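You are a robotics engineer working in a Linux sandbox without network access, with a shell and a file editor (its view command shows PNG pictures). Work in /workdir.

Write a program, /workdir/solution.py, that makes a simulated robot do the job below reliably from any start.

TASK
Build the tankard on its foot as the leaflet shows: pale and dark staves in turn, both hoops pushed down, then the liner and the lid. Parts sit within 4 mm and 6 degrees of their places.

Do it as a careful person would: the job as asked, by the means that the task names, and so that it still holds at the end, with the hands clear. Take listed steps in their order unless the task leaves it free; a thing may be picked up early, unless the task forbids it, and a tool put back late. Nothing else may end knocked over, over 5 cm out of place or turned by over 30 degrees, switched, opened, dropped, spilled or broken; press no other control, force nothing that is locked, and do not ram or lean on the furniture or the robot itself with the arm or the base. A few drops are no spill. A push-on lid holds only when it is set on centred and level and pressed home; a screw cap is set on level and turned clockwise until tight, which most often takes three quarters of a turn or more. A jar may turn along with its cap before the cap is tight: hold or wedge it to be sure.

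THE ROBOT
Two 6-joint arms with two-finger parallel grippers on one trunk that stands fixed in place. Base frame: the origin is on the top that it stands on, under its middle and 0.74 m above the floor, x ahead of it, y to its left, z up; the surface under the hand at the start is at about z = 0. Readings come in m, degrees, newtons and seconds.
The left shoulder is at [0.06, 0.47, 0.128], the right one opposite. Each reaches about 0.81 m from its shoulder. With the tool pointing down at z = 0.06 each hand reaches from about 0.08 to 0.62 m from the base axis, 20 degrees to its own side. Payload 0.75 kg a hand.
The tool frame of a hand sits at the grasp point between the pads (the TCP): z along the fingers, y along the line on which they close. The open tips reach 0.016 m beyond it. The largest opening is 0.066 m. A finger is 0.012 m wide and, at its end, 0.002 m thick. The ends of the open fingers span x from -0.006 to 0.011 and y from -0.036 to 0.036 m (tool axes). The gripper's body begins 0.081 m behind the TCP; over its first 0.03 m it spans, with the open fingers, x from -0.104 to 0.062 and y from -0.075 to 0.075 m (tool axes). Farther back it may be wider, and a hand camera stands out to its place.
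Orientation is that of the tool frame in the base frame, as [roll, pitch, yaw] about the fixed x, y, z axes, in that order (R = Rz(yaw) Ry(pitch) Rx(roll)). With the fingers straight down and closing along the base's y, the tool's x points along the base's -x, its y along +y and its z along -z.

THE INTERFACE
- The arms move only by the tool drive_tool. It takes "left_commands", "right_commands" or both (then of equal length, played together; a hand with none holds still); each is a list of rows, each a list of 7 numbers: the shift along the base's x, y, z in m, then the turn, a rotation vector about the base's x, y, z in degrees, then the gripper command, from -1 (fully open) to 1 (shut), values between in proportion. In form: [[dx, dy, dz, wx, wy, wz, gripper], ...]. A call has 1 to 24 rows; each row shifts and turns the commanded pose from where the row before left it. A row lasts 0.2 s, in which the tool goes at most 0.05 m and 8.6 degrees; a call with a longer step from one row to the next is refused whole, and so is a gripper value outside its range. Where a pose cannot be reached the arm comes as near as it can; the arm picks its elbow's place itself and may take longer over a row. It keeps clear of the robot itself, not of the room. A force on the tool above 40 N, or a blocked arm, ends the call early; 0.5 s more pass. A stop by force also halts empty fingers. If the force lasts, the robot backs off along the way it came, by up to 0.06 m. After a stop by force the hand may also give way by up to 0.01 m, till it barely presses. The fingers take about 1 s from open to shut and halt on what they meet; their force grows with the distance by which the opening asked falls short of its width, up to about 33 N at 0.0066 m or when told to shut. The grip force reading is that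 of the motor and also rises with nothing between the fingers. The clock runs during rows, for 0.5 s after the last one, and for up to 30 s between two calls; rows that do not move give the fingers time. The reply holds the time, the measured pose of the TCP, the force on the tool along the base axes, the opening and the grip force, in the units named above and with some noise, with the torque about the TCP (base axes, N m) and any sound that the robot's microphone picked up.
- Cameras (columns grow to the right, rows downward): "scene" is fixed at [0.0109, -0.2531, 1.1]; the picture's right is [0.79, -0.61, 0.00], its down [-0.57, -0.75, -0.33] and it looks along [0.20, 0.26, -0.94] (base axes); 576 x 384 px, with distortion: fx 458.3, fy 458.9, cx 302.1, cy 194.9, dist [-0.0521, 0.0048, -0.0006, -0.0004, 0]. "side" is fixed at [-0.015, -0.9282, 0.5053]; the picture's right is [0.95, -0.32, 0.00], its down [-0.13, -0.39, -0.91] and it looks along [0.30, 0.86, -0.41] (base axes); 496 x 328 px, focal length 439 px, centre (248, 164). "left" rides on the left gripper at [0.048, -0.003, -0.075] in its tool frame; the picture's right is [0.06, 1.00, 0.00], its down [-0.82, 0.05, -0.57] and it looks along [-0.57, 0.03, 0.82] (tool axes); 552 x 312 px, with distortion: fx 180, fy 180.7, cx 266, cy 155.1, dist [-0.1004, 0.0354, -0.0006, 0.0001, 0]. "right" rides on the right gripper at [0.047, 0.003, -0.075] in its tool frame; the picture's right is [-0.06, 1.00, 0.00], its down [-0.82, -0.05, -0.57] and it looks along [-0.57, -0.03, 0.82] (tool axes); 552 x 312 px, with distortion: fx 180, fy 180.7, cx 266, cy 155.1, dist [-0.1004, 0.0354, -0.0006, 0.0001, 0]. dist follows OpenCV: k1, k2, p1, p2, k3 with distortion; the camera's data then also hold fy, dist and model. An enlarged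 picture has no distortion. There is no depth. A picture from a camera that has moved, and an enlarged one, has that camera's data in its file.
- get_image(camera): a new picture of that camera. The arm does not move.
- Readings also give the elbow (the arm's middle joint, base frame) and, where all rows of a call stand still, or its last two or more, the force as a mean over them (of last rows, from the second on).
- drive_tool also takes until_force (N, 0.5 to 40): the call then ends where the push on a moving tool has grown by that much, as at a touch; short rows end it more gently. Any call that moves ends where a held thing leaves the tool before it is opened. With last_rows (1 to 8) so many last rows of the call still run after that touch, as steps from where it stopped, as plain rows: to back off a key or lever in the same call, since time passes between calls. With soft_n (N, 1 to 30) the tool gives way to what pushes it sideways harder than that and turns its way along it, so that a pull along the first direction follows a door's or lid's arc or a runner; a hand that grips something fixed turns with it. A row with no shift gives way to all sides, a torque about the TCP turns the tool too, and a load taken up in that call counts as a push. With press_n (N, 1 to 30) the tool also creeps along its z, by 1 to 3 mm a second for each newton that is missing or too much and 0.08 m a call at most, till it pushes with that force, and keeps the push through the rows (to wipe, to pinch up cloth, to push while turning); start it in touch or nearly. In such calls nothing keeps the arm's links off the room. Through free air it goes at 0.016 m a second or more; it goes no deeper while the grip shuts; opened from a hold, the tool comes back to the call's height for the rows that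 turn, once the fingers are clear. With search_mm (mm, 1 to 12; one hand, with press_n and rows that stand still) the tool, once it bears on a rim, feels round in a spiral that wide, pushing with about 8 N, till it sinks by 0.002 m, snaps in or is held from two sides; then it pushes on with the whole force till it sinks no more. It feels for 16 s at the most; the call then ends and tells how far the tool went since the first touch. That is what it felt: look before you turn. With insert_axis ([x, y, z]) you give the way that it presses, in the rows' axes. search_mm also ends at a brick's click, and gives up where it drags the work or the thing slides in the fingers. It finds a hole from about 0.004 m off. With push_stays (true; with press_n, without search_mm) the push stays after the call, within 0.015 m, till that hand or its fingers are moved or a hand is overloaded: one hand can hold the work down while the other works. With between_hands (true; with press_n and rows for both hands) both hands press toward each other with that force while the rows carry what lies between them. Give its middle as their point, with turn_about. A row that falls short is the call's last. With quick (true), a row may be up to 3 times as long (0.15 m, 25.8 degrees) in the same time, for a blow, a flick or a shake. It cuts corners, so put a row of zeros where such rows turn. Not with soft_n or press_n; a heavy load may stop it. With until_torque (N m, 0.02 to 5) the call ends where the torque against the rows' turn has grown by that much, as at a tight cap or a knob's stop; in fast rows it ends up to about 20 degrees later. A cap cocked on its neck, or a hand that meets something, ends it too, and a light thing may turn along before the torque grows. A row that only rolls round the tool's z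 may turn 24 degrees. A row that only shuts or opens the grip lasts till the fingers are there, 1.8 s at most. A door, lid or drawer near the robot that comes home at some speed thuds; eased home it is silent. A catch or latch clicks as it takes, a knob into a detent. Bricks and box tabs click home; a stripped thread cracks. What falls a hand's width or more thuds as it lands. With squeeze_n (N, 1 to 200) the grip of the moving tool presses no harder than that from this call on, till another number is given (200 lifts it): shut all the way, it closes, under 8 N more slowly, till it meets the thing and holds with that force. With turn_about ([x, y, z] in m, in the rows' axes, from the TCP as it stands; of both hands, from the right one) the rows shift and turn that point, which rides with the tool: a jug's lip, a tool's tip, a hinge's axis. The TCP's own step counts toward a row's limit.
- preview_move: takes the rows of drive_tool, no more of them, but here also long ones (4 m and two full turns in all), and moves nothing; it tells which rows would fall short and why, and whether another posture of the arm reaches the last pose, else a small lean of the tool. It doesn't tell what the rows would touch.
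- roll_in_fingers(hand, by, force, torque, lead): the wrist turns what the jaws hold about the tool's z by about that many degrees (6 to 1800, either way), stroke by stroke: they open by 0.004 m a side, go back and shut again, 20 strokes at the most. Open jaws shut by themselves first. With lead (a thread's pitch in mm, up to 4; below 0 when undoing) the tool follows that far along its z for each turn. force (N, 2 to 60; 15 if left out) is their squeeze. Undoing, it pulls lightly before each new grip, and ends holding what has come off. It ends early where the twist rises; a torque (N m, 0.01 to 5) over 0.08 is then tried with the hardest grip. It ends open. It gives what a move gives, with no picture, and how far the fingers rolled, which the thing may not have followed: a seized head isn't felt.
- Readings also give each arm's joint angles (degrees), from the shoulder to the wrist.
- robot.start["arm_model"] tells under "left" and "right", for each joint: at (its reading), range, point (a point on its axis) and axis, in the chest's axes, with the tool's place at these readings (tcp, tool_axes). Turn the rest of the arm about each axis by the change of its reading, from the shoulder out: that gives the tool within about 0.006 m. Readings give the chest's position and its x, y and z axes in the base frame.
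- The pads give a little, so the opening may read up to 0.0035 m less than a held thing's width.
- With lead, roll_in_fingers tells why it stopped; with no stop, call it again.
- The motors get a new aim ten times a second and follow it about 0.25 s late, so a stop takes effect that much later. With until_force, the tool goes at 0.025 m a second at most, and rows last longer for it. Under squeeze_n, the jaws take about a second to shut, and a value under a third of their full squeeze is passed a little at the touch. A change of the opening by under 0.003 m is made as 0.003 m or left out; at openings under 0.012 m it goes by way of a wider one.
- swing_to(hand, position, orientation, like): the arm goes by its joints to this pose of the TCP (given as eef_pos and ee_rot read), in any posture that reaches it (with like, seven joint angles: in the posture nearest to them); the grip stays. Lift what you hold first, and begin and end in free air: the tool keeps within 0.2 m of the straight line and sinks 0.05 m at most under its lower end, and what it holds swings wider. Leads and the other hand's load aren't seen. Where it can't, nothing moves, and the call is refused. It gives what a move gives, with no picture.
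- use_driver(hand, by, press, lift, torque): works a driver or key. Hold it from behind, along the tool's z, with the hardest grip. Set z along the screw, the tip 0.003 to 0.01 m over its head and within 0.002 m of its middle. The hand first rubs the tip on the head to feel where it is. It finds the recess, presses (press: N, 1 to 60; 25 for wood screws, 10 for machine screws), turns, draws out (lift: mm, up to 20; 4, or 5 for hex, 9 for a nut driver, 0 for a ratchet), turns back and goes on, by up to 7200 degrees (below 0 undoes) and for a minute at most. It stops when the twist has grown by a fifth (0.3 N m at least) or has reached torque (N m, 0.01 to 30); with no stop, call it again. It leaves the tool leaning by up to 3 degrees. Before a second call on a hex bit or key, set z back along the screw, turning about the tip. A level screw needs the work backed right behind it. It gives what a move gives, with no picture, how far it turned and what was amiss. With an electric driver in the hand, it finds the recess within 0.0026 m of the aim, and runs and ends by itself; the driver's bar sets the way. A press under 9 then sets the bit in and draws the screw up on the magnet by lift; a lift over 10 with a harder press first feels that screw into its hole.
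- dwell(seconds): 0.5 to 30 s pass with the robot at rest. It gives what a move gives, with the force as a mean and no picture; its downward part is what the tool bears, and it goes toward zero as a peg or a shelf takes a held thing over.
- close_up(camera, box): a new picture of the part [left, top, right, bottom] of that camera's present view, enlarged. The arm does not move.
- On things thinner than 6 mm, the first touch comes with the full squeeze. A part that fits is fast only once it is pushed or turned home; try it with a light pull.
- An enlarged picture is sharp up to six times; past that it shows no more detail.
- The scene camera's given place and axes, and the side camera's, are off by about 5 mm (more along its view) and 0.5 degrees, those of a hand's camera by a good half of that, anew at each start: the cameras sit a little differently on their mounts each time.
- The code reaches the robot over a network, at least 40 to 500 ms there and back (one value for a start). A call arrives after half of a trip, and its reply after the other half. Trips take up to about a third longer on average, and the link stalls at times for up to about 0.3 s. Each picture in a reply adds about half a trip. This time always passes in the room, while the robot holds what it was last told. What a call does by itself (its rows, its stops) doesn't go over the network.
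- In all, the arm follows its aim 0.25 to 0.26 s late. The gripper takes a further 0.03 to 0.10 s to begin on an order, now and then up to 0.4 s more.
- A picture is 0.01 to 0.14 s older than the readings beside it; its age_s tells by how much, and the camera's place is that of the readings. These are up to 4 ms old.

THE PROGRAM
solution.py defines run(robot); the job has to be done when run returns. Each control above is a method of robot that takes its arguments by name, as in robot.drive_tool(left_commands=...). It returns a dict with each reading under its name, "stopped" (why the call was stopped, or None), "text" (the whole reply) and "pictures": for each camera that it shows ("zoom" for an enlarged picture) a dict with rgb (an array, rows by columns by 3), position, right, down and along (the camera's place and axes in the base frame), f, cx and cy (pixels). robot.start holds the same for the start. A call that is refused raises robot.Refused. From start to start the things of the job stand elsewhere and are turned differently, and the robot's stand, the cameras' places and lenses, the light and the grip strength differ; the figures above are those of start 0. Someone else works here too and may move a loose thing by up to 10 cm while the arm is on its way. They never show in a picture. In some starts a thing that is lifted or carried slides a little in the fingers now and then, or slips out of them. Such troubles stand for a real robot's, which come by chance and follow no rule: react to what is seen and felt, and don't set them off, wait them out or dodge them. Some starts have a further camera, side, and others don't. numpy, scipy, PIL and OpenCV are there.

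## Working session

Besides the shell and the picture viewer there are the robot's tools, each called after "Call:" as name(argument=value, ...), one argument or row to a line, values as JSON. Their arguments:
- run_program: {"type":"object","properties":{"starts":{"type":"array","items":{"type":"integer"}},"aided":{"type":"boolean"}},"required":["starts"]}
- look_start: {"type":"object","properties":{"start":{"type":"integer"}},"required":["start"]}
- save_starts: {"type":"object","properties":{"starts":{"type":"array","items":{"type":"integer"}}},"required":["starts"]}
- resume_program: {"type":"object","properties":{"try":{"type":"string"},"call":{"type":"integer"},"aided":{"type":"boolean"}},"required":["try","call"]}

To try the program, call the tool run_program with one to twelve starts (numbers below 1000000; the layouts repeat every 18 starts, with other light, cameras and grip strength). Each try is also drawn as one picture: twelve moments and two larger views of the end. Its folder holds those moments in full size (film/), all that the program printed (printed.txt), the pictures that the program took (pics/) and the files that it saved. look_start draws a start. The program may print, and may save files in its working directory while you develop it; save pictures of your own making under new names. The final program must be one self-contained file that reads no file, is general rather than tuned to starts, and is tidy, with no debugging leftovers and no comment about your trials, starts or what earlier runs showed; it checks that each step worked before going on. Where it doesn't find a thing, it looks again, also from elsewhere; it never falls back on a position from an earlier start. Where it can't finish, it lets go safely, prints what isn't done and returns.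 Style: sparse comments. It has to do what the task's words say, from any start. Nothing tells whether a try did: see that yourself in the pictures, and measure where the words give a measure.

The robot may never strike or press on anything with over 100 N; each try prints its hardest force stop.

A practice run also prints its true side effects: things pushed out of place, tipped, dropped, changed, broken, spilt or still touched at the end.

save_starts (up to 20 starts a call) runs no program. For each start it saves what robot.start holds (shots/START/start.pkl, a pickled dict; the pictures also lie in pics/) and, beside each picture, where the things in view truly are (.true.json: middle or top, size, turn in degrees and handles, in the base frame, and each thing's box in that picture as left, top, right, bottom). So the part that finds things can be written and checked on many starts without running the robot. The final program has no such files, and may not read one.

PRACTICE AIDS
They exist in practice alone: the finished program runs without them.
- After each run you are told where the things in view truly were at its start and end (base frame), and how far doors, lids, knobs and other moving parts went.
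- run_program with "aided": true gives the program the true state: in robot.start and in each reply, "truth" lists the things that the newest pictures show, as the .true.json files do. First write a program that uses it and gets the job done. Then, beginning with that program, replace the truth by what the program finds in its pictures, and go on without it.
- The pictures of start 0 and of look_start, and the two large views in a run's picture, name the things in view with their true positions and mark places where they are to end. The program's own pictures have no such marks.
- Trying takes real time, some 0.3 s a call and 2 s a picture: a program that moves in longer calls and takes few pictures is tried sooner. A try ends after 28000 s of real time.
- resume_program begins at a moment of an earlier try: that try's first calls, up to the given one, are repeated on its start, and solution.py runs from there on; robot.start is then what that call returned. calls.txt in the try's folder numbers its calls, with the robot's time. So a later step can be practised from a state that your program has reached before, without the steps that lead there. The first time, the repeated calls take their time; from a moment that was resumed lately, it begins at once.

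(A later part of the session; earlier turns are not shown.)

```bash
cd /workdir; cat runs/004*/printed.txt | awk 'NR<40 || NR>98 || NR%2==0' | cut -c1-170
```

```text
still t 3.4 cmd [0. 0. 0.] got [ 0.   0.1 -0.5] rot [-0.1 -0.   0. ] F [1.8, 0.8, 6.1] [53.4, 12.3, 0.0, 77.1, 0.1, 90.6, 53.2]
still t 4.6 cmd [0. 0. 0.] got [ 0.2  0.  -0.6] rot [-0.1  0.1  0.1] F [1.2, -0.4, 5.0] [53.4, 12.3, 0.0, 77.2, 0.1, 90.6, 53.2]
still t 5.8 cmd [0. 0. 0.] got [ 0.1  0.  -0.9] rot [-0.1  0.1  0.1] F [1.0, -0.5, 5.0] [53.4, 12.3, 0.0, 77.2, 0.1, 90.6, 53.2]
ax0 t 6.5 cmd [1. 0. 0.] got [ 0.1  0.  -1.1] rot [-0.2  0.1  0.1] F [-2.1, -4.9, 0.3] [53.4, 12.3, 0.0, 77.2, 0.1, 90.6, 53.2]
ax0 t 7.3 cmd [2. 0. 0.] got [ 0.3  0.3 -2.9] rot [-0.3  0.2  0.1] F [-6.1, -8.1, -2.8] [53.4, 12.6, 0.0, 77.2, 0.1, 90.6, 53.2]
ax0 t 8.1 cmd [3. 0. 0.] got [ 0.4  0.4 -3.2] rot [-0.4  0.2  0.1] F [-5.9, -7.6, -2.6] [53.4, 12.6, 0.0, 77.2, 0.1, 90.6, 53.2]
ax0 t 8.9 cmd [4. 0. 0.] got [ 1.1  0.1 -4.8] rot [-0.5  0.4  0. ] F [-10.0, -11.1, -5.4] [53.3, 12.9, 0.0, 77.1, 0.1, 90.6, 53.2]
ax0 t 9.7 cmd [5. 0. 0.] got [ 1.7  0.9 -4.6] rot [-0.4  0.3  0. ] F [-8.6, -11.6, -6.7] [53.3, 13.0, 0.0, 76.9, 0.1, 90.6, 53.2]
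ax0 t 10.5 cmd [6. 0. 0.] got [ 3.5  1.3 -4.3] rot [-0.4  0.2  0. ] F [-8.0, -9.8, -5.5] [53.1, 13.2, 0.0, 76.6, 0.1, 90.6, 53.0]
ax0 t 11.2 cmd [7. 0. 0.] got [ 4.5  0.5 -4.5] rot [-0.4  0.3  0. ] F [-8.8, -9.7, -4.7] [53.0, 13.2, 0.0, 76.6, 0.1, 90.6, 52.8]
ax0 t 12.0 cmd [8. 0. 0.] got [ 5.4  1.9 -4.2] rot [-0.4  0.2  0. ] F [-9.7, -11.0, -6.5] [53.0, 13.5, 0.0, 76.2, 0.1, 90.7, 52.8]
ax0 t 12.8 cmd [7. 0. 0.] got [ 5.5  1.9 -4.2] rot [-0.3  0.2  0. ] F [-5.4, -8.4, -4.2] [53.0, 13.5, 0.0, 76.2, 0.1, 90.7, 52.8]
ax0 t 13.6 cmd [6. 0. 0.] got [ 5.5  1.9 -4.2] rot [-0.3  0.2  0. ] F [-0.1, 0.9, 2.6] [53.0, 13.5, 0.0, 76.1, 0.1, 90.7, 52.8]
ax0 t 14.4 cmd [5. 0. 0.] got [ 5.5  1.9 -4.3] rot [-0.4  0.2  0. ] F [3.0, 2.9, 2.9] [53.0, 13.5, 0.0, 76.2, 0.1, 90.7, 52.8]
ax0 t 15.2 cmd [4. 0. 0.] got [ 5.1  1.2 -5.7] rot [-0.5  0.4  0. ] F [5.3, 6.8, 6.1] [53.0, 13.5, 0.0, 76.4, 0.1, 90.7, 52.8]
ax0 t 16.0 cmd [3. 0. 0.] got [ 4.   1.7 -6.1] rot [-0.6  0.4  0.1] F [5.1, 5.8, 4.7] [53.1, 13.5, 0.0, 76.4, 0.1, 90.7, 52.9]
ax0 t 16.7 cmd [2. 0. 0.] got [ 3.4  1.  -7.5] rot [-0.8  0.6  0.1] F [6.8, 7.0, 5.5] [53.1, 13.5, 0.0, 76.8, 0.1, 90.7, 52.9]
ax0 t 17.5 cmd [1. 0. 0.] got [ 2.3  1.4 -7.7] rot [-0.8  0.6  0.1] F [5.9, 6.8, 4.7] [53.3, 13.5, 0.0, 76.8, 0.1, 90.7, 53.1]
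ax0 t 18.3 cmd [0. 0. 0.] got [ 1.6  2.1 -7.8] rot [-0.9  0.6  0. ] F [7.1, 8.1, 4.8] [53.4, 13.5, 0.0, 76.8, 0.1, 90.7, 53.2]
ax0 t 19.1 cmd [-1.  0.  0.] got [ 0.1  1.8 -9.4] rot [-1.    0.7   0.01] F [7.5, 9.6, 5.2] [53.5, 13.5, 0.0, 77.2, 0.1, 90.6, 53.4]
ax0 t 19.9 cmd [-2.  0.  0.] got [-0.5  2.5 -9.4] rot [-1.1   0.8   0.01] F [6.4, 7.9, 3.6] [53.7, 13.5, 0.0, 77.2, 0.1, 90.6, 53.5]
ax0 t 20.6 cmd [-3.  0.  0.] got [ -1.8   2.3 -10.3] rot [-1.2   0.9   0.01] F [8.9, 11.4, 5.5] [53.8, 13.5, 0.0, 77.4, 0.1, 90.6, 53.6]
ax0 t 21.4 cmd [-4.  0.  0.] got [ -3.    2.5 -11.5] rot [-1.3   0.9   0.01] F [9.4, 11.2, 5.0] [53.9, 13.4, 0.0, 77.6, 0.1, 90.5, 53.7]
ax0 t 22.2 cmd [-5.  0.  0.] got [ -3.    2.5 -12. ] rot [-1.3   0.9   0.01] F [9.5, 11.9, 5.2] [53.9, 13.4, 0.0, 77.7, 0.1, 90.4, 53.7]
ax0 t 23.0 cmd [-6.  0.  0.] got [ -4.3   2.7 -12.9] rot [-1.4   1.    0.01] F [10.4, 13.2, 4.5] [54.1, 13.4, 0.0, 77.9, 0.1, 90.4, 53.9]
ax0 t 23.8 cmd [-7.  0.  0.] got [ -5.7   2.5 -14. ] rot [-1.6   1.1   0.02] F [10.7, 13.3, 4.9] [54.3, 13.3, 0.0, 78.3, 0.1, 90.3, 54.0]
ax0 t 24.6 cmd [-8.  0.  0.] got [ -5.9   2.4 -13.7] rot [-1.6   1.1   0.12] F [9.3, 12.8, 2.8] [54.3, 13.3, 0.0, 78.3, 0.1, 90.3, 54.1]
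ax0 t 25.4 cmd [-7.  0.  0.] got [ -6.    2.4 -13.6] rot [-1.5   1.1   0.11] F [7.2, 8.8, 2.0] [54.3, 13.2, 0.0, 78.3, 0.1, 90.3, 54.1]
ax0 t 26.2 cmd [-6.  0.  0.] got [ -6.1   2.3 -13.6] rot [-1.5   1.1   0.11] F [6.5, 8.3, 2.0] [54.3, 13.2, 0.0, 78.4, 0.1, 90.2, 54.1]
ax0 t 26.9 cmd [-5.  0.  0.] got [ -6.1   2.2 -13.4] rot [-1.5   1.1   0.11] F [1.3, 3.6, -1.5] [54.3, 13.2, 0.0, 78.4, 0.1, 90.2, 54.1]
ax0 t 27.7 cmd [-4.  0.  0.] got [ -5.4   1.8 -13.4] rot [-1.5   1.1   0.01] F [1.3, 3.5, -2.0] [54.1, 13.2, 0.0, 78.3, 0.1, 90.2, 54.0]
ax0 t 28.5 cmd [-3.  0.  0.] got [ -5.2   1.7 -13.1] rot [-1.5   1.    0.01] F [-3.6, -3.3, -5.9] [54.1, 13.2, 0.0, 78.3, 0.1, 90.2, 54.0]
ax0 t 29.3 cmd [-2.  0.  0.] got [ -4.1   1.2 -12.9] rot [-1.4   1.    0.01] F [-0.5, -1.2, -3.4] [54.0, 13.2, 0.0, 78.3, 0.1, 90.2, 53.8]
ax0 t 30.1 cmd [-1.  0.  0.] got [ -3.4   0.5 -12.7] rot [-1.4   1.    0.01] F [0.1, 0.8, -1.5] [53.8, 13.2, 0.0, 78.3, 0.1, 90.2, 53.7]
ax0 t 30.9 cmd [0. 0. 0.] got [ -2.3   0.2 -12.3] rot [-1.3   0.9   0.01] F [-5.6, -5.2, -5.3] [53.7, 13.2, 0.0, 78.2, 0.1, 90.2, 53.6]
ax1 t 31.7 cmd [0. 1. 0.] got [ -1.4   1.1 -10.4] rot [-1.    0.7   0.01] F [-5.9, -7.2, -5.6] [53.7, 13.2, 0.0, 77.8, 0.1, 90.2, 53.6]
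ax1 t 32.4 cmd [0. 2. 0.] got [-0.9  1.6 -9. ] rot [-0.9  0.6  0. ] F [-6.5, -9.0, -7.3] [53.7, 13.2, 0.0, 77.6, 0.1, 90.2, 53.6]
ax1 t 33.2 cmd [0. 3. 0.] got [-0.4  2.5 -7.8] rot [-0.7  0.5  0. ] F [-5.6, -10.3, -7.0] [53.7, 13.2, 0.0, 77.3, 0.1, 90.3, 53.6]
ax1 t 34.0 cmd [0. 4. 0.] got [-0.7  3.6 -6.5] rot [-0.5  0.4  0. ] F [-6.6, -10.4, -5.5] [53.8, 13.2, 0.0, 77.1, 0.1, 90.4, 53.6]
ax1 t 34.8 cmd [0. 5. 0.] got [-1.   4.4 -5.3] rot [-0.4  0.3  0. ] F [-7.9, -10.6, -7.2] [53.9, 13.2, 0.0, 76.8, 0.1, 90.5, 53.7]
ax1 t 36.4 cmd [0. 7. 0.] got [-0.7  6.2 -5.4] rot [-0.4  0.3  0. ] F [-8.1, -11.3, -5.7] [54.0, 13.5, 0.0, 76.3, 0.1, 90.6, 53.8]
ax1 t 38.0 cmd [0. 7. 0.] got [-0.7  7.5 -5. ] rot [-0.3  0.2  0.1] F [-6.0, -8.1, -4.4] [54.1, 13.6, 0.0, 76.1, 0.1, 90.6, 53.9]
ax1 t 39.5 cmd [0. 5. 0.] got [-0.7  7.4 -5.1] rot [-0.4  0.2  0. ] F [2.5, 5.5, 3.0] [54.1, 13.7, 0.0, 76.1, 0.1, 90.6, 53.9]
ax1 t 41.2 cmd [0. 3. 0.] got [-0.2  6.4 -5.6] rot [-0.5  0.3  0. ] F [4.3, 6.7, 4.6] [53.9, 13.7, 0.0, 76.2, 0.1, 90.6, 53.8]
ax1 t 42.8 cmd [0. 1. 0.] got [-0.2  4.3 -8.3] rot [-0.9  0.6  0. ] F [6.1, 9.6, 4.8] [53.8, 13.6, 0.0, 76.7, 0.1, 90.6, 53.7]
ax1 t 44.4 cmd [ 0. -1.  0.] got [ -0.6   2.2 -11.1] rot [-1.2   0.9   0.01] F [7.7, 11.7, 5.2] [53.7, 13.6, 0.0, 77.3, 0.1, 90.6, 53.5]
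ax1 t 46.0 cmd [ 0. -3.  0.] got [  0.3   0.2 -13.3] rot [-1.4   1.    0.01] F [9.5, 13.0, 5.7] [53.4, 13.6, 0.0, 77.8, 0.1, 90.4, 53.3]
ax1 t 47.5 cmd [ 0. -5.  0.] got [  0.5  -1.1 -14.9] rot [-1.6   1.1   0.02] F [10.2, 13.6, 4.4] [53.3, 13.5, 0.0, 78.2, 0.1, 90.2, 53.1]
ax1 t 49.1 cmd [ 0. -7.  0.] got [  0.3  -2.9 -14. ] rot [-1.5   1.1   0.01] F [9.6, 12.9, 4.3] [53.1, 13.2, 0.0, 78.5, 0.1, 90.2, 53.0]
ax1 t 50.7 cmd [ 0. -7.  0.] got [  0.1  -4.9 -14.2] rot [-1.6   1.1   0.02] F [6.5, 10.2, 2.0] [53.0, 12.9, 0.0, 79.0, 0.1, 90.0, 52.9]
ax1 t 52.3 cmd [ 0. -5.  0.] got [  0.1  -4.8 -13.9] rot [-1.5   1.1   0.01] F [-1.0, -2.8, -4.7] [53.0, 12.8, 0.0, 79.0, 0.1, 90.0, 52.9]
ax1 t 53.9 cmd [ 0. -3.  0.] got [  0.   -3.  -12.2] rot [-1.3   0.9   0.11] F [-2.7, -4.1, -4.0] [53.2, 12.8, 0.0, 78.7, 0.1, 90.0, 52.9]
ax1 t 55.4 cmd [ 0. -1.  0.] got [  0.2  -1.3 -10.1] rot [-0.9  0.6  0.1] F [-5.4, -8.0, -7.1] [53.3, 12.8, 0.0, 78.2, 0.1, 90.0, 53.1]
ax2 t 57.0 cmd [0. 0. 1.] got [-0.1 -0.5 -7.8] rot [-0.8  0.5  0. ] F [-6.4, -8.7, -7.4] [53.4, 12.8, 0.0, 77.8, 0.1, 90.3, 53.2]
ax2 t 58.6 cmd [0. 0. 3.] got [-0.3 -0.1 -6.2] rot [-0.8  0.5  0. ] F [-5.7, -8.0, -6.0] [53.4, 12.8, 0.0, 77.5, 0.1, 90.6, 53.2]
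ax2 t 60.1 cmd [0. 0. 5.] got [-0.1  0.2 -3.1] rot [-0.7  0.5  0. ] F [-6.4, -9.9, -7.0] [53.5, 12.8, 0.0, 76.9, 0.1, 91.1, 53.3]
ax2 t 61.7 cmd [0. 0. 7.] got [-0.1  0.2 -1.3] rot [-0.7  0.5  0. ] F [-6.1, -9.4, -6.7] [53.5, 12.8, 0.0, 76.5, 0.1, 91.5, 53.3]
ax2 t 63.3 cmd [0. 0. 7.] got [-0.2  0.3 -0.2] rot [-0.7  0.5  0. ] F [-6.0, -9.2, -6.4] [53.5, 12.9, 0.0, 76.3, 0.1, 91.7, 53.3]
ax2 t 64.8 cmd [0. 0. 5.] got [-0.1  0.6 -0.1] rot [-0.7  0.5  0. ] F [1.1, -0.2, 2.5] [53.5, 12.9, 0.0, 76.3, 0.1, 91.6, 53.3]
ax2 t 66.4 cmd [0. 0. 3.] got [ 0.1  1.2 -1.3] rot [-0.5  0.3  0. ] F [3.6, 4.4, 5.7] [53.5, 12.9, 0.0, 76.5, 0.1, 91.2, 53.3]
ax2 t 68.0 cmd [0. 0. 1.] got [ 0.3  1.3 -2.9] rot [-0.5  0.3  0. ] F [4.1, 4.7, 6.4] [53.5, 12.9, 0.0, 76.8, 0.1, 90.8, 53.3]
ax2 t 69.5 cmd [ 0.  0. -1.] got [-0.1  0.7 -5.8] rot [-0.6  0.4  0. ] F [4.7, 4.6, 6.2] [53.5, 12.9, 0.0, 77.4, 0.1, 90.4, 53.3]
ax2 t 71.1 cmd [ 0.  0. -3.] got [ 0.3  1.2 -7.5] rot [-0.5  0.4  0. ] F [3.8, 5.7, 5.8] [53.5, 12.9, 0.0, 77.7, 0.1, 90.0, 53.3]
ax2 t 72.7 cmd [ 0.  0. -5.] got [-0.1  1.1 -9.1] rot [-0.5  0.4  0. ] F [4.6, 5.0, 5.6] [53.5, 12.9, 0.0, 78.0, 0.1, 89.7, 53.3]
ax2 t 74.2 cmd [ 0.  0. -7.] got [ -0.1   1.4 -11.3] rot [-0.5  0.4  0. ] F [4.4, 4.4, 5.2] [53.5, 12.9, 0.0, 78.3, 0.1, 89.4, 53.3]
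ax2 t 75.8 cmd [ 0.  0. -7.] got [ -0.1   1.3 -11.8] rot [-0.5  0.3  0. ] F [2.4, 1.8, 2.8] [53.5, 12.9, 0.0, 78.5, 0.1, 89.2, 53.4]
ax2 t 77.4 cmd [ 0.  0. -5.] got [ -0.2   1.3 -11.9] rot [-0.5  0.4  0. ] F [-2.4, -4.1, -1.9] [53.5, 12.9, 0.0, 78.5, 0.1, 89.2, 53.4]
ax2 t 79.0 cmd [ 0.  0. -3.] got [ -0.5   0.8 -11.7] rot [-0.7  0.5  0. ] F [-4.2, -5.8, -3.4] [53.5, 12.9, 0.0, 78.4, 0.1, 89.5, 53.4]
ax2 t 80.5 cmd [ 0.  0. -1.] got [-0.8  0.5 -9.9] rot [-0.8  0.6  0. ] F [-6.8, -7.9, -6.6] [53.5, 12.9, 0.0, 78.0, 0.1, 90.0, 53.4]
ax2 t 81.3 cmd [0. 0. 0.] got [-0.3  1.  -7.4] rot [-0.7  0.5  0. ] F [-6.5, -9.2, -6.9] [53.5, 12.9, 0.0, 77.6, 0.1, 90.2, 53.4]
still t 82.5 cmd [0. 0. 0.] got [-0.2  1.2 -7. ] rot [-0.6  0.4  0. ] F [-6.7, -8.8, -7.5] [53.5, 12.9, 0.0, 77.5, 0.1, 90.3, 53.4]
still t 83.7 cmd [0. 0. 0.] got [-0.4  1.2 -7. ] rot [-0.6  0.4  0. ] F [-6.3, -7.7, -5.6] [53.5, 12.9, 0.0, 77.5, 0.1, 90.3, 53.4]
still t 84.9 cmd [0. 0. 0.] got [-0.4  1.3 -6.8] rot [-0.6  0.4  0. ] F [-5.5, -7.3, -5.0] [53.5, 12.9, 0.0, 77.4, 0.1, 90.3, 53.4]
big t 86.0 cmd [30.  0.  0.] got [27.5  0.2 -5.2] rot [-0.4  0.2  0. ] F [-10.3, -11.6, -7.8] [50.6, 16.1, 0.0, 72.5, 0.0, 91.7, 50.4]
still t 87.2 cmd [30.  0.  0.] got [28.   0.2 -5.1] rot [-0.4  0.2  0. ] F [-10.2, -10.6, -6.4] [50.5, 16.2, 0.0, 72.5, 0.1, 91.8, 50.4]
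still t 89.8 cmd [30.  0.  0.] got [28.3  0.3 -4.9] rot [-0.3  0.2  0. ] F [-8.4, -8.7, -5.1] [50.5, 16.2, 0.0, 72.3, 0.1, 91.8, 50.4]
big t 91.0 cmd [0. 0. 0.] got [  2.4   2.5 -14.2] rot [-1.6   1.1   0.02] F [10.2, 12.9, 5.0] [53.3, 14.3, 0.0, 76.9, 0.1, 90.7, 53.1]
still t 92.2 cmd [0. 0. 0.] got [  2.1   2.4 -14.3] rot [-1.6   1.1   0.02] F [10.3, 12.6, 5.0] [53.4, 14.3, 0.0, 77.0, 0.1, 90.6, 53.2]
still t 94.8 cmd [0. 0. 0.] got [  1.9   2.2 -14.2] rot [-1.5   1.1   0.11] F [8.4, 10.7, 4.3] [53.4, 14.2, 0.0, 77.1, 0.1, 90.6, 53.2]
big t 95.9 cmd [ 0. 30.  0.] got [-0.7 29.  -5.5] rot [-0.4  0.2  0. ] F [-9.5, -13.6, -6.7] [55.7, 17.4, 0.0, 70.6, 0.1, 92.3, 55.6]
still t 97.1 cmd [ 0. 30.  0.] got [-0.6 29.3 -5.3] rot [-0.3  0.2  0. ] F [-7.5, -12.5, -7.2] [55.8, 17.5, 0.0, 70.5, 0.1, 92.3, 55.6]
still t 99.7 cmd [ 0. 30.  0.] got [-0.7 29.8 -5. ] rot [-0.3  0.2  0.1] F [-6.8, -10.5, -5.7] [55.8, 17.5, 0.0, 70.4, 0.1, 92.4, 55.6]
big t 100.9 cmd [0. 0. 0.] got [ -0.3   4.9 -14.3] rot [-1.6   1.1   0.02] F [9.6, 14.8, 5.2] [53.9, 14.4, 0.0, 76.8, 0.1, 90.7, 53.7]
still t 102.1 cmd [0. 0. 0.] got [ -0.5   4.4 -14.8] rot [-1.6   1.1   0.02] F [9.1, 13.7, 4.5] [53.8, 14.3, 0.0, 77.0, 0.1, 90.6, 53.7]
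still t 104.7 cmd [0. 0. 0.] got [ -0.8   4.1 -14.5] rot [-1.6   1.1  -0.08] F [8.6, 12.2, 3.4] [53.8, 14.2, 0.0, 77.1, 0.1, 90.5, 53.7]
big t 105.8 cmd [ 0.  0. 30.] got [-0.3  2.6 13.5] rot [-1.6   1.1  -0.08] F [-2.3, -1.4, -7.2] [53.7, 14.2, 0.0, 71.8, 0.1, 95.9, 53.6]
still t 107.0 cmd [ 0.  0. 30.] got [-0.1  2.8 14.5] rot [-1.5   1.1  -0.09] F [-1.9, -2.5, -7.4] [53.7, 14.2, 0.0, 71.6, 0.1, 96.0, 53.6]
still t 109.6 cmd [ 0.  0. 30.] got [ 0.2  2.9 15.4] rot [-1.4   1.   -0.09] F [-0.3, 0.3, -5.3] [53.6, 14.1, 0.0, 71.5, 0.1, 96.0, 53.6]
big t 110.8 cmd [0. 0. 0.] got [  0.2   2.6 -13.7] rot [-1.6   1.1   0.02] F [10.1, 13.6, 4.4] [53.6, 14.1, 0.0, 77.2, 0.1, 90.7, 53.5]
still t 112.0 cmd [0. 0. 0.] got [  0.1   2.5 -14. ] rot [-1.6   1.1   0.02] F [7.7, 10.7, 3.3] [53.6, 14.0, 0.0, 77.3, 0.1, 90.6, 53.5]
still t 114.6 cmd [0. 0. 0.] got [  0.    2.4 -13.8] rot [-1.5   1.1  -0.09] F [6.5, 9.1, 2.4] [53.6, 14.0, 0.0, 77.3, 0.1, 90.5, 53.5]
```

```bash
cd /workdir; cat > kin.py <<'EOF'
import numpy as np
from scipy.spatial.transform import Rotation as Ro

def rot(v):
    return Ro.from_rotvec(v).as_matrix()
def rotvec(R):
    return Ro.from_matrix(R).as_rotvec()
def T_(R=np.eye(3),p=(0,0,0)):
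    T=np.eye(4); T[:3,:3]=R; T[:3,3]=p; return T
def inv(T):
    return T_(T[:3,:3].T,-T[:3,:3].T@T[:3,3])
def Rz(d): return rot([0,0,np.radians(d)])
def Ry(d): return rot([0,np.radians(d),0])
def Rx(d): return rot([np.radians(d),0,0])
DOWN=np.diag([-1.,1,-1])
J=[0,1,3,4,5,6]
class Kin:
    def __init__(s,start,h):
        m=start['arm_model'][h]; c=np.array(start['chest position'])
        s.at=np.radians(np.array(m['at'])[J]); s.rng=np.radians(np.array(m['range'])[J])
        s.pt=np.array(m['point'])[J]+[0,0,0.128]; s.ax=np.array(m['axis'])[J]; s.ax/=np.linalg.norm(s.ax,axis=1)[:,None]
        u,_,v=np.linalg.svd(np.array(m['tool_axes']).T)
        s.T0=T_(u@v,np.array(m['tcp'])+[0,0,0.128])
    def fk(s,q,jac=False):
        T=np.eye(4); P=[];A=[]
        for i in range(6):
            P.append(T[:3,:3]@s.pt[i]+T[:3,3]); A.append(T[:3,:3]@s.ax[i])
            R=rot(s.ax[i]*(q[i]-s.at[i])); T=T@T_(R,s.pt[i]-R@s.pt[i])
        T=T@s.T0
        if not jac: return T
        P=np.array(P);A=np.array(A)
        return T,np.vstack([np.cross(A,T[:3,3]-P).T,A.T]),P
    def ik(s,T,q,n=30):
        q=np.array(q,float)
        for _ in range(n):
            F,Jm,_P=s.fk(q,True)
            e=np.r_[T[:3,3]-F[:3,3],rotvec(T[:3,:3]@F[:3,:3].T)]
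            if np.abs(e).max()<1e-6: break
            d=np.linalg.solve(Jm.T@Jm+1e-6*np.eye(6),Jm.T@e); q+=d*min(1,0.4/np.abs(d).max())
        return q,np.abs(e).max()
def read_pose(r,h):
    return T_(Ro.from_euler('xyz',r[h+'_ee_rot'],degrees=True).as_matrix(),r[h+'_eef_pos'])
def read_q(r,h):
    return np.radians(np.array(r[h+'_joint angles'])[J])
EOF
python3 -c "
from kin import *
import pickle
np.set_printoptions(precision=4,suppress=True,linewidth=200)
for s in (0,13,5):
  st=pickle.load(open(f'shots/{s}/start.pkl','rb'))
  for h in ('left','right'):
    k=Kin(st,h); T,Jm,P=k.fk(np.zeros(6),True); print(s,h,T[:3].ravel()); 
    if s==0: print(P,Jm[3:].T)
    p=st['pictures'][h]; C=T_(np.array([p['right'],p['down'],p['along']]).T,p['position']); print('  cam',(inv(read_pose(st,h))@C)[:3].ravel())
"
cat > exp_head.py <<'EOF'
import pickle
class Dev:
    def __init__(s,robot):
        s.robot=robot; s.r=robot.start; s.cmd={h:read_pose(s.r,h) for h in ('left','right')}; s.g={'left':-1,'right':-1}; s.log=[]
    def move(s,h,T,g=None,step=0.03,still=0,**k):
        if g is not None: s.g[h]=g
        d=T[:3,3]-s.cmd[h][:3,3]; w=np.degrees(rotvec(T[:3,:3]@s.cmd[h][:3,:3].T))
        n=max(1,int(np.ceil(max(np.linalg.norm(d)/step,np.linalg.norm(w)/8))))
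        rows=[list(d/n)+list(w/n)+[s.g[h]]]*n+[[0]*6+[s.g[h]]]*still
        while rows:
            s.r=s.robot.drive_tool(**{h+'_commands':rows[:24]},**k); rows=rows[24:]
        s.cmd[h]=T.copy()
        return s.r
    def shot(s,cam,box=None,tag=''):
        r=s.robot.get_image(camera=cam) if box is None else s.robot.close_up(camera=cam,box=box)
        p=list(r['pictures'].values())[0]
        s.log.append(dict(tag=tag,cam=cam,pic=dict(p),r={k:v for k,v in s.r.items() if k not in('pictures','text')},cmd={k:v.copy() for k,v in s.cmd.items()},truth=r.get('truth')))
    def save(s):
        pickle.dump(s.log,open('log.pkl','wb'))
EOF
cat kin.py exp_head.py > solution.py; cat >> solution.py <<'EOF'
def run(robot):
    D=Dev(robot); c=np.array([0.275,-0.04,0])
    D.move('left',T_(DOWN,[0.25,0.38,0.25]))
    h='right'
    D.move(h,T_(DOWN,c+[0,-0.04,0.2]))
    for yaw,tilt,z in [(0,0,0.16),(0,0,0.14),(30,0,0.16),(60,0,0.16),(90,0,0.16),(135,0,0.16),(90,20,0.17),(45,20,0.17),(0,20,0.17),(0,-20,0.18),(-45,0,0.16),(-90,0,0.16),(-45,0,0.17),(0,0,0.16)]:
        R=Rz(yaw)@DOWN@Ry(tilt)
        D.move(h,T_(R,c+Rz(yaw)@[0,-0.02,z]),still=2)
        D.shot(h,tag=f'{yaw} {tilt}')
        D.shot(h,box=[130,0,406,156],tag=f'{yaw} {tilt}')
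    for g in (-0.5,0,0.5,0.75,1):
        D.move(h,D.cmd[h],g=g,still=4); D.shot(h,tag=f'g{g}')
    D.save()
EOF
```

```text
0 left [ 1.      0.0007 -0.0008  0.1195 -0.0007  1.      0.      0.47    0.0008 -0.      1.      0.9279]
[[0.06   0.47   0.08  ]
 [0.06   0.47   0.128 ]
 [0.1195 0.47   0.428 ]
 [0.1196 0.47   0.628 ]
 [0.1195 0.47   0.728 ]
 [0.1196 0.47   0.8328]] [[ 0.      0.     -1.    ]
 [ 0.0001  1.      0.    ]
 [ 0.0001  1.      0.    ]
 [-0.0001 -0.0001 -1.    ]
 [-0.      1.     -0.0001]
 [-0.     -0.     -1.    ]]
  cam [ 0.0604 -0.8172 -0.5732  0.047   0.9982  0.0495  0.0345 -0.002   0.0003 -0.5742  0.8187 -0.0761]
0 right [ 1.     -0.0009 -0.0008  0.1195  0.0009  1.     -0.0001 -0.47    0.0008  0.0001  1.      0.9277]
[[ 0.06   -0.47    0.08  ]
 [ 0.06   -0.47    0.128 ]
 [ 0.1196 -0.47    0.428 ]
 [ 0.1196 -0.47    0.628 ]
 [ 0.1196 -0.4701  0.728 ]
 [ 0.1196 -0.47    0.8327]] [[ 0.      0.      1.    ]
 [-0.      1.      0.    ]
 [-0.      1.     -0.    ]
 [ 0.0001 -0.      1.    ]
 [-0.0001  1.      0.    ]
 [-0.     -0.0001  1.    ]]
  cam [-0.0599 -0.8171 -0.5733  0.0484  0.9982 -0.0493 -0.0342  0.0025 -0.0003 -0.5743  0.8187 -0.0747]
13 left [ 1.      0.0008 -0.0008  0.1195 -0.0008  1.      0.      0.4701  0.0008 -0.      1.      0.9277]
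  cam [ 0.0576 -0.8168 -0.574   0.0484  0.9984  0.0473  0.033  -0.0037  0.0003 -0.575   0.8181 -0.0765]
13 right [ 1.     -0.0007 -0.0007  0.1196  0.0007  1.      0.     -0.47    0.0007 -0.      1.      0.9278]
  cam [-0.0609 -0.8163 -0.5744  0.0464  0.9981 -0.0494 -0.0356  0.0026  0.0008 -0.5754  0.8178 -0.0743]
5 left [ 1.      0.0009 -0.0008  0.1195 -0.0009  1.      0.0001  0.47    0.0008 -0.      1.      0.9277]
  cam [ 0.0596 -0.8165 -0.5742  0.0476  0.9983  0.0479  0.0356 -0.0034 -0.0016 -0.5753  0.8179 -0.0763]
5 right [ 1.     -0.0009 -0.0009  0.1194  0.0009  1.     -0.0001 -0.47    0.0009  0.0001  1.      0.9278]
  cam [-0.0596 -0.8166 -0.5742  0.0469  0.9982 -0.0504 -0.032   0.0033 -0.0027 -0.5751  0.8181 -0.0747]
```

Call:
run_program(
  starts=[16],
)

```text
start 16: the program ran to its end; ended at 45 s after 54 calls; force stops 0; side effects: none; picture: runs/005_start16/film.png
truly, at the start (base frame, m): pale stave middle [0.162, 0.105, 0.067], turned -180.0 degrees; pale stave middle [0.207, 0.105, 0.067], turned -180.0 degrees; pale stave middle [0.252, 0.105, 0.067], turned -180.0 degrees; pale stave middle [0.297, 0.105, 0.067], turned -180.0 degrees; pale stave middle [0.342, 0.105, 0.067], turned -180.0 degrees; pale stave middle [0.387, 0.105, 0.067], turned -180.0 degrees; dark stave middle [0.163, -0.184, 0.067], turned 0.0 degrees; dark stave middle [0.208, -0.184, 0.067], turned 0.0 degrees; dark stave middle [0.253, -0.184, 0.067], turned 0.0 degrees; dark stave middle [0.298, -0.184, 0.067], turned 0.0 degrees; dark stave middle [0.343, -0.184, 0.067], turned 0.0 degrees; dark stave middle [0.388, -0.184, 0.067], turned 0.0 degrees; plain hoop middle [0.068, 0.288, 0.008], turned 36.0 degrees; handle hoop middle [0.018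, -0.224, 0.016], turned -80.0 degrees; steel liner middle [0.457, 0.278, 0.064], turned 2.0 degrees; tankard lid middle [0.366, -0.281, 0.022], turned 99.0 degrees
truly, at the end (base frame, m): pale stave middle [0.162, 0.105, 0.067], turned -180.0 degrees; pale stave middle [0.207, 0.105, 0.067], turned -180.0 degrees; pale stave middle [0.252, 0.105, 0.067], turned -180.0 degrees; pale stave middle [0.297, 0.105, 0.067], turned -180.0 degrees; pale stave middle [0.342, 0.105, 0.067], turned -180.0 degrees; pale stave middle [0.387, 0.105, 0.067], turned -180.0 degrees; dark stave middle [0.163, -0.184, 0.067], turned 0.0 degrees; dark stave middle [0.208, -0.184, 0.067], turned 0.0 degrees; dark stave middle [0.253, -0.184, 0.067], turned 0.0 degrees; dark stave middle [0.298, -0.184, 0.067], turned 0.0 degrees; dark stave middle [0.343, -0.184, 0.067], turned 0.0 degrees; dark stave middle [0.388, -0.184, 0.067], turned 0.0 degrees; plain hoop middle [0.068, 0.288, 0.008], turned 36.0 degrees; handle hoop middle [0.018, -0.224, 0.016], turned -80.0 degrees; steel liner middle [0.457, 0.278, 0.064], turned 2.0 degrees; tankard lid middle [0.366, -0.281, 0.022], turned 99.0 degrees
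```

```bash
cd /workdir; ls runs/005_start16; cat > logpics.py <<'EOF'
import pickle,sys
from PIL import Image
L=pickle.load(open(sys.argv[1],'rb')); n=int(sys.argv[2]); idx=[int(i) for i in sys.argv[3:]]
ims=[Image.fromarray(L[i]['pic']['rgb']) for i in idx]
w=max(i.width for i in ims);h=max(i.height for i in ims)
W=Image.new('RGB',(w*n,h*((len(ims)+n-1)//n)))
for k,i in enumerate(ims): W.paste(i,(w*(k%n),h*(k//n)))
W.save('v/a.png')
EOF
python3 logpics.py runs/005_start16/log.pkl 3 0 1 3 8 9 13 16 17 19 22 23 27 29 31 32
```

```text
calls.txt
film
film.png
log.pkl
pics
printed.txt
solution.py
```

View /workdir/v/a.png

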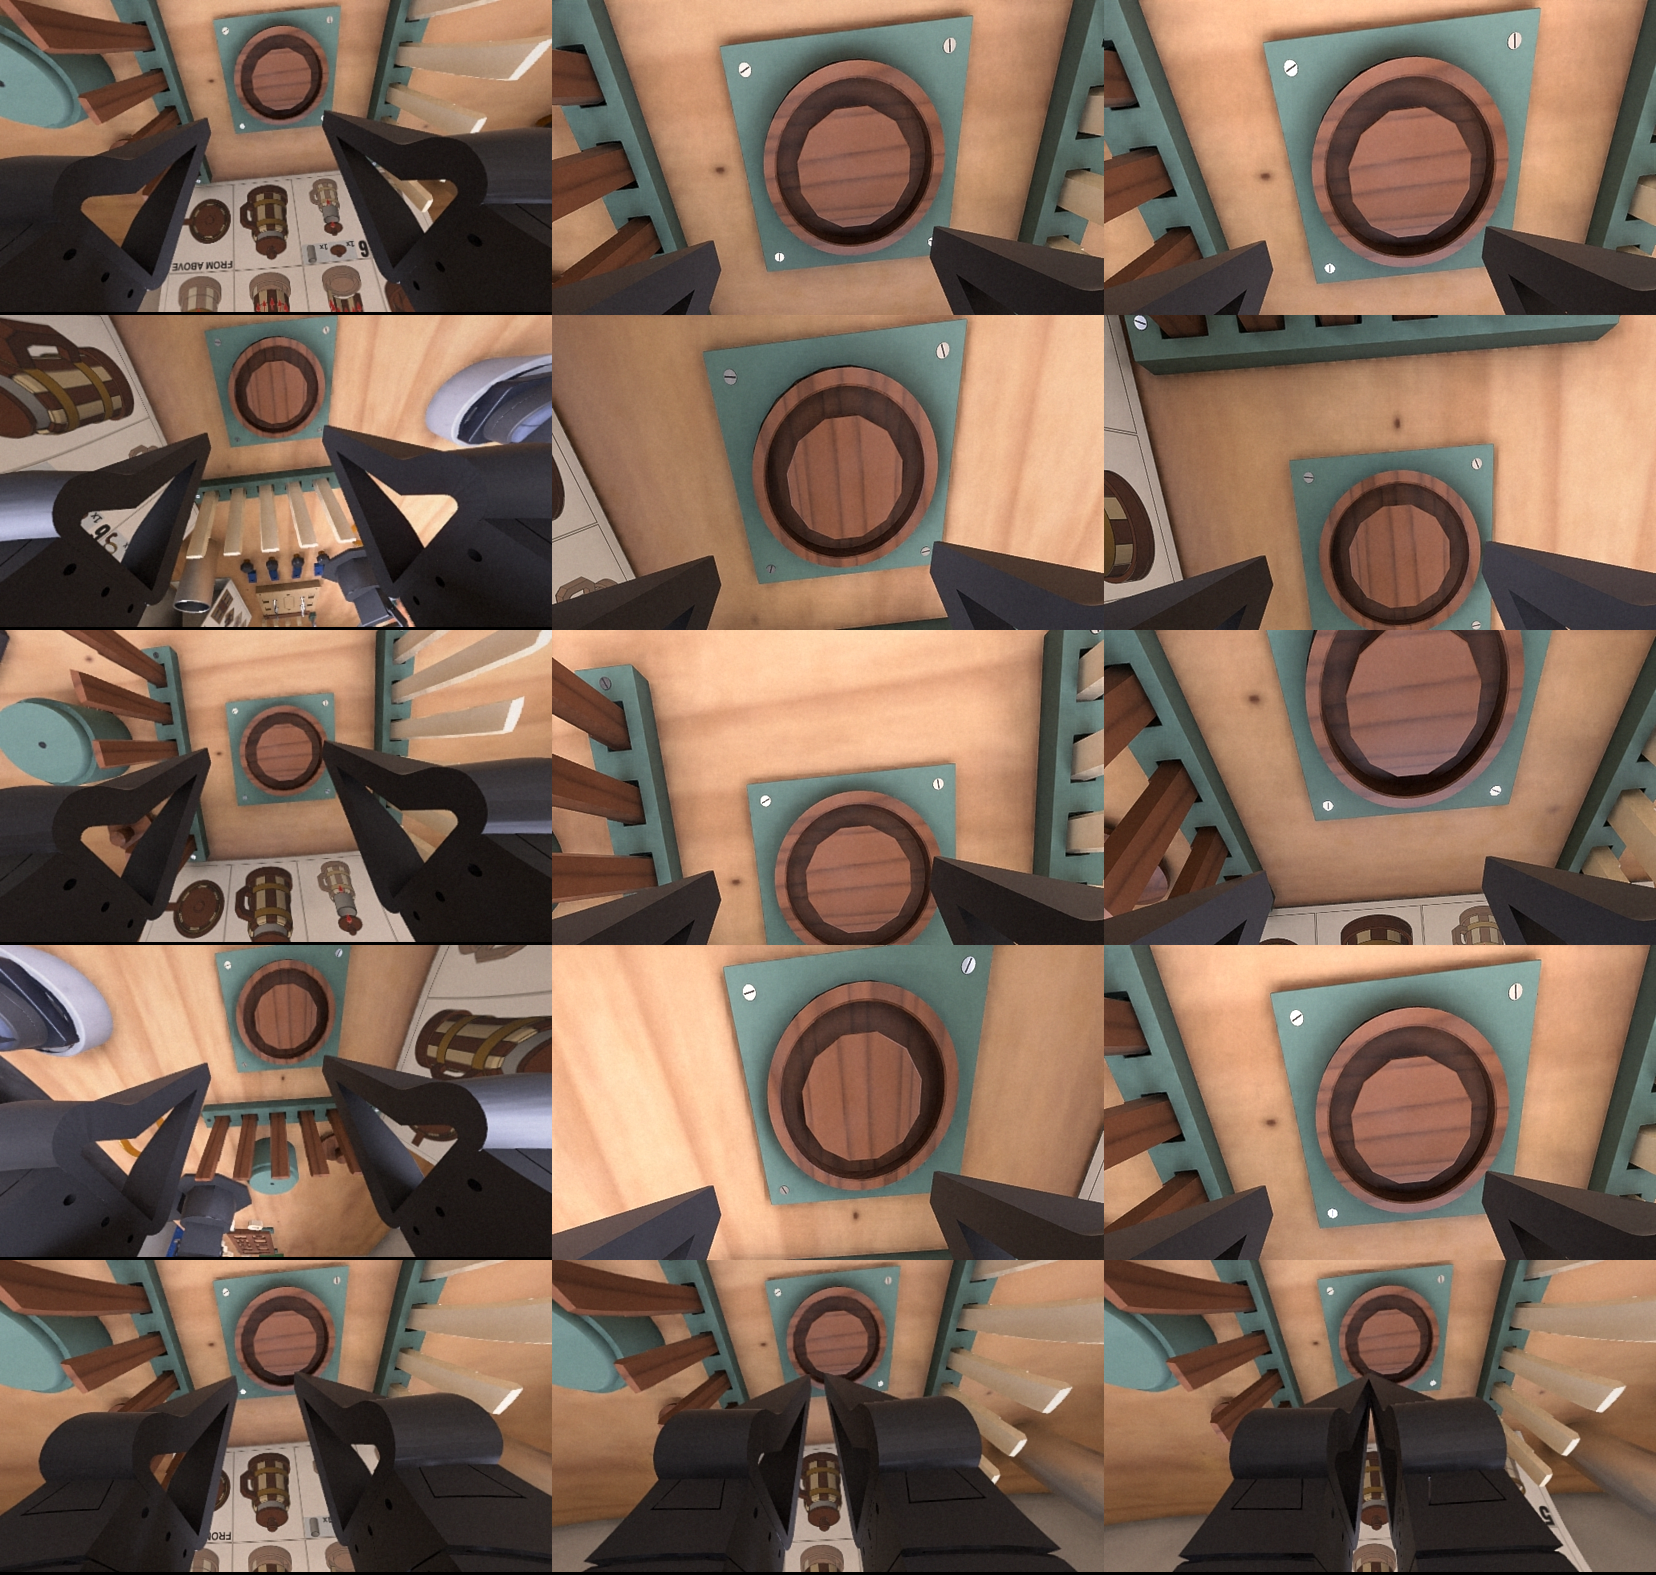

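```bash
cd /workdir; cat > vis.py <<'EOF'
import numpy as np, cv2, json, pickle
from PIL import Image
from kin import *
class Cam:
    def __init__(s,p):
        s.rgb=p['rgb']; s.f=p['f']; s.fy=p.get('fy',p['f']); s.cx=p['cx']; s.cy=p['cy']
        s.dist=np.array(p.get('dist',np.zeros(5)),float)
        u,_,v=np.linalg.svd(np.array([p['right'],p['down'],p['along']]).T)
        s.T=T_(u@v,p['position'])
    def pix(s,X):
        z=np.maximum(X[...,2],1e-3); x=X[...,0]/z; y=X[...,1]/z; k1,k2,p1,p2,_=s.dist; r=x*x+y*y; k=1+k1*r+k2*r*r
        return np.stack([s.f*(x*k+2*p1*x*y+p2*(r+2*x*x))+s.cx-0.5,s.fy*(y*k+p1*(r+2*y*y)+2*p2*x*y)+s.cy-0.5],-1)
    def proj(s,P,T=None):
        T=s.T if T is None else T
        return s.pix((np.asarray(P,float)-T[:3,3])@T[:3,:3])
    def rays(s,uv,T=None):
        T=s.T if T is None else T
        uv=np.asarray(uv,float).reshape(-1,1,2)+0.5
        n=cv2.undistortPointsIter(uv,np.array([[s.f,0,s.cx],[0,s.fy,s.cy],[0,0,1]]),s.dist,None,None,(3,30,1e-7)).reshape(-1,2)
        return np.c_[n,np.ones(len(n))]@T[:3,:3].T
    def plane(s,uv,z,T=None):
        T=s.T if T is None else T
        d=s.rays(uv,T); return T[:3,3]+d*((z-T[2,3])/d[:,2:3])
def load(f):
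    p=json.load(open(f.replace('.png','.json'))); p['rgb']=np.array(Image.open(f).convert('RGB')); return Cam(p)
def ortho(c,cx,cy,z,half,res,T=None):
    g=np.arange(-half,half,res)+res/2
    X,Y=np.meshgrid(cx-g,cy-g,indexing='ij')
    uv=c.proj(np.stack([X,Y,0*X+z],-1),T).astype(np.float32)
    return cv2.remap(c.rgb,uv[...,0],uv[...,1],cv2.INTER_CUBIC)
def mont(ims,n,out='v/a.png'):
    w=max(i.shape[1] for i in ims);h=max(i.shape[0] for i in ims)
    W=np.zeros((h*((len(ims)+n-1)//n),w*n,3),np.uint8)
    for k,i in enumerate(ims): W[h*(k//n):h*(k//n)+i.shape[0],w*(k%n):w*(k%n)+i.shape[1]]=i if i.ndim==3 else i[...,None]
    Image.fromarray(W).save(out)
EOF
python3 -c "
from vis import *
np.set_printoptions(precision=4,suppress=True)
c=load('runs/003_start8/pics/009_zoom.png')
print(c.plane([[148,70],[458,94],[123,374],[172,95],[431,117],[151,350],[415,372]],0.01))
print('rim',c.plane([[166,230],[423,230],[295,101],[295,352]],0.03),c.plane([[185,230],[407,230],[295,116],[295,336]],0.03))
print('boss',c.plane([[216,230],[375,230]],0.03))
a=ortho(c,0.375,0.01,0.02,0.085,0.0002)
c=load('runs/002_start0/pics/014_zoom.png')
mont([a,cv2.resize(c.rgb,None,fx=2,fy=2,interpolation=cv2.INTER_CUBIC)],2)
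"
```

```text
[[ 0.441   0.0791  0.01  ]
 [ 0.441  -0.0598  0.01  ]
 [ 0.3024  0.0795  0.01  ]
 [ 0.4302  0.0676  0.01  ]
 [ 0.4294 -0.0483  0.01  ]
 [ 0.314   0.0681  0.01  ]
 [ 0.3135 -0.0477  0.01  ]]
rim [[ 0.3636  0.0659  0.03  ]
 [ 0.3725 -0.0452  0.03  ]
 [ 0.4259  0.0139  0.03  ]
 [ 0.3144  0.0066  0.03  ]] [[ 0.3642  0.0577  0.03  ]
 [ 0.372  -0.0383  0.03  ]
 [ 0.4191  0.0135  0.03  ]
 [ 0.3214  0.0071  0.03  ]]
boss [[ 0.3653  0.0443  0.03  ]
 [ 0.3709 -0.0244  0.03  ]]
```

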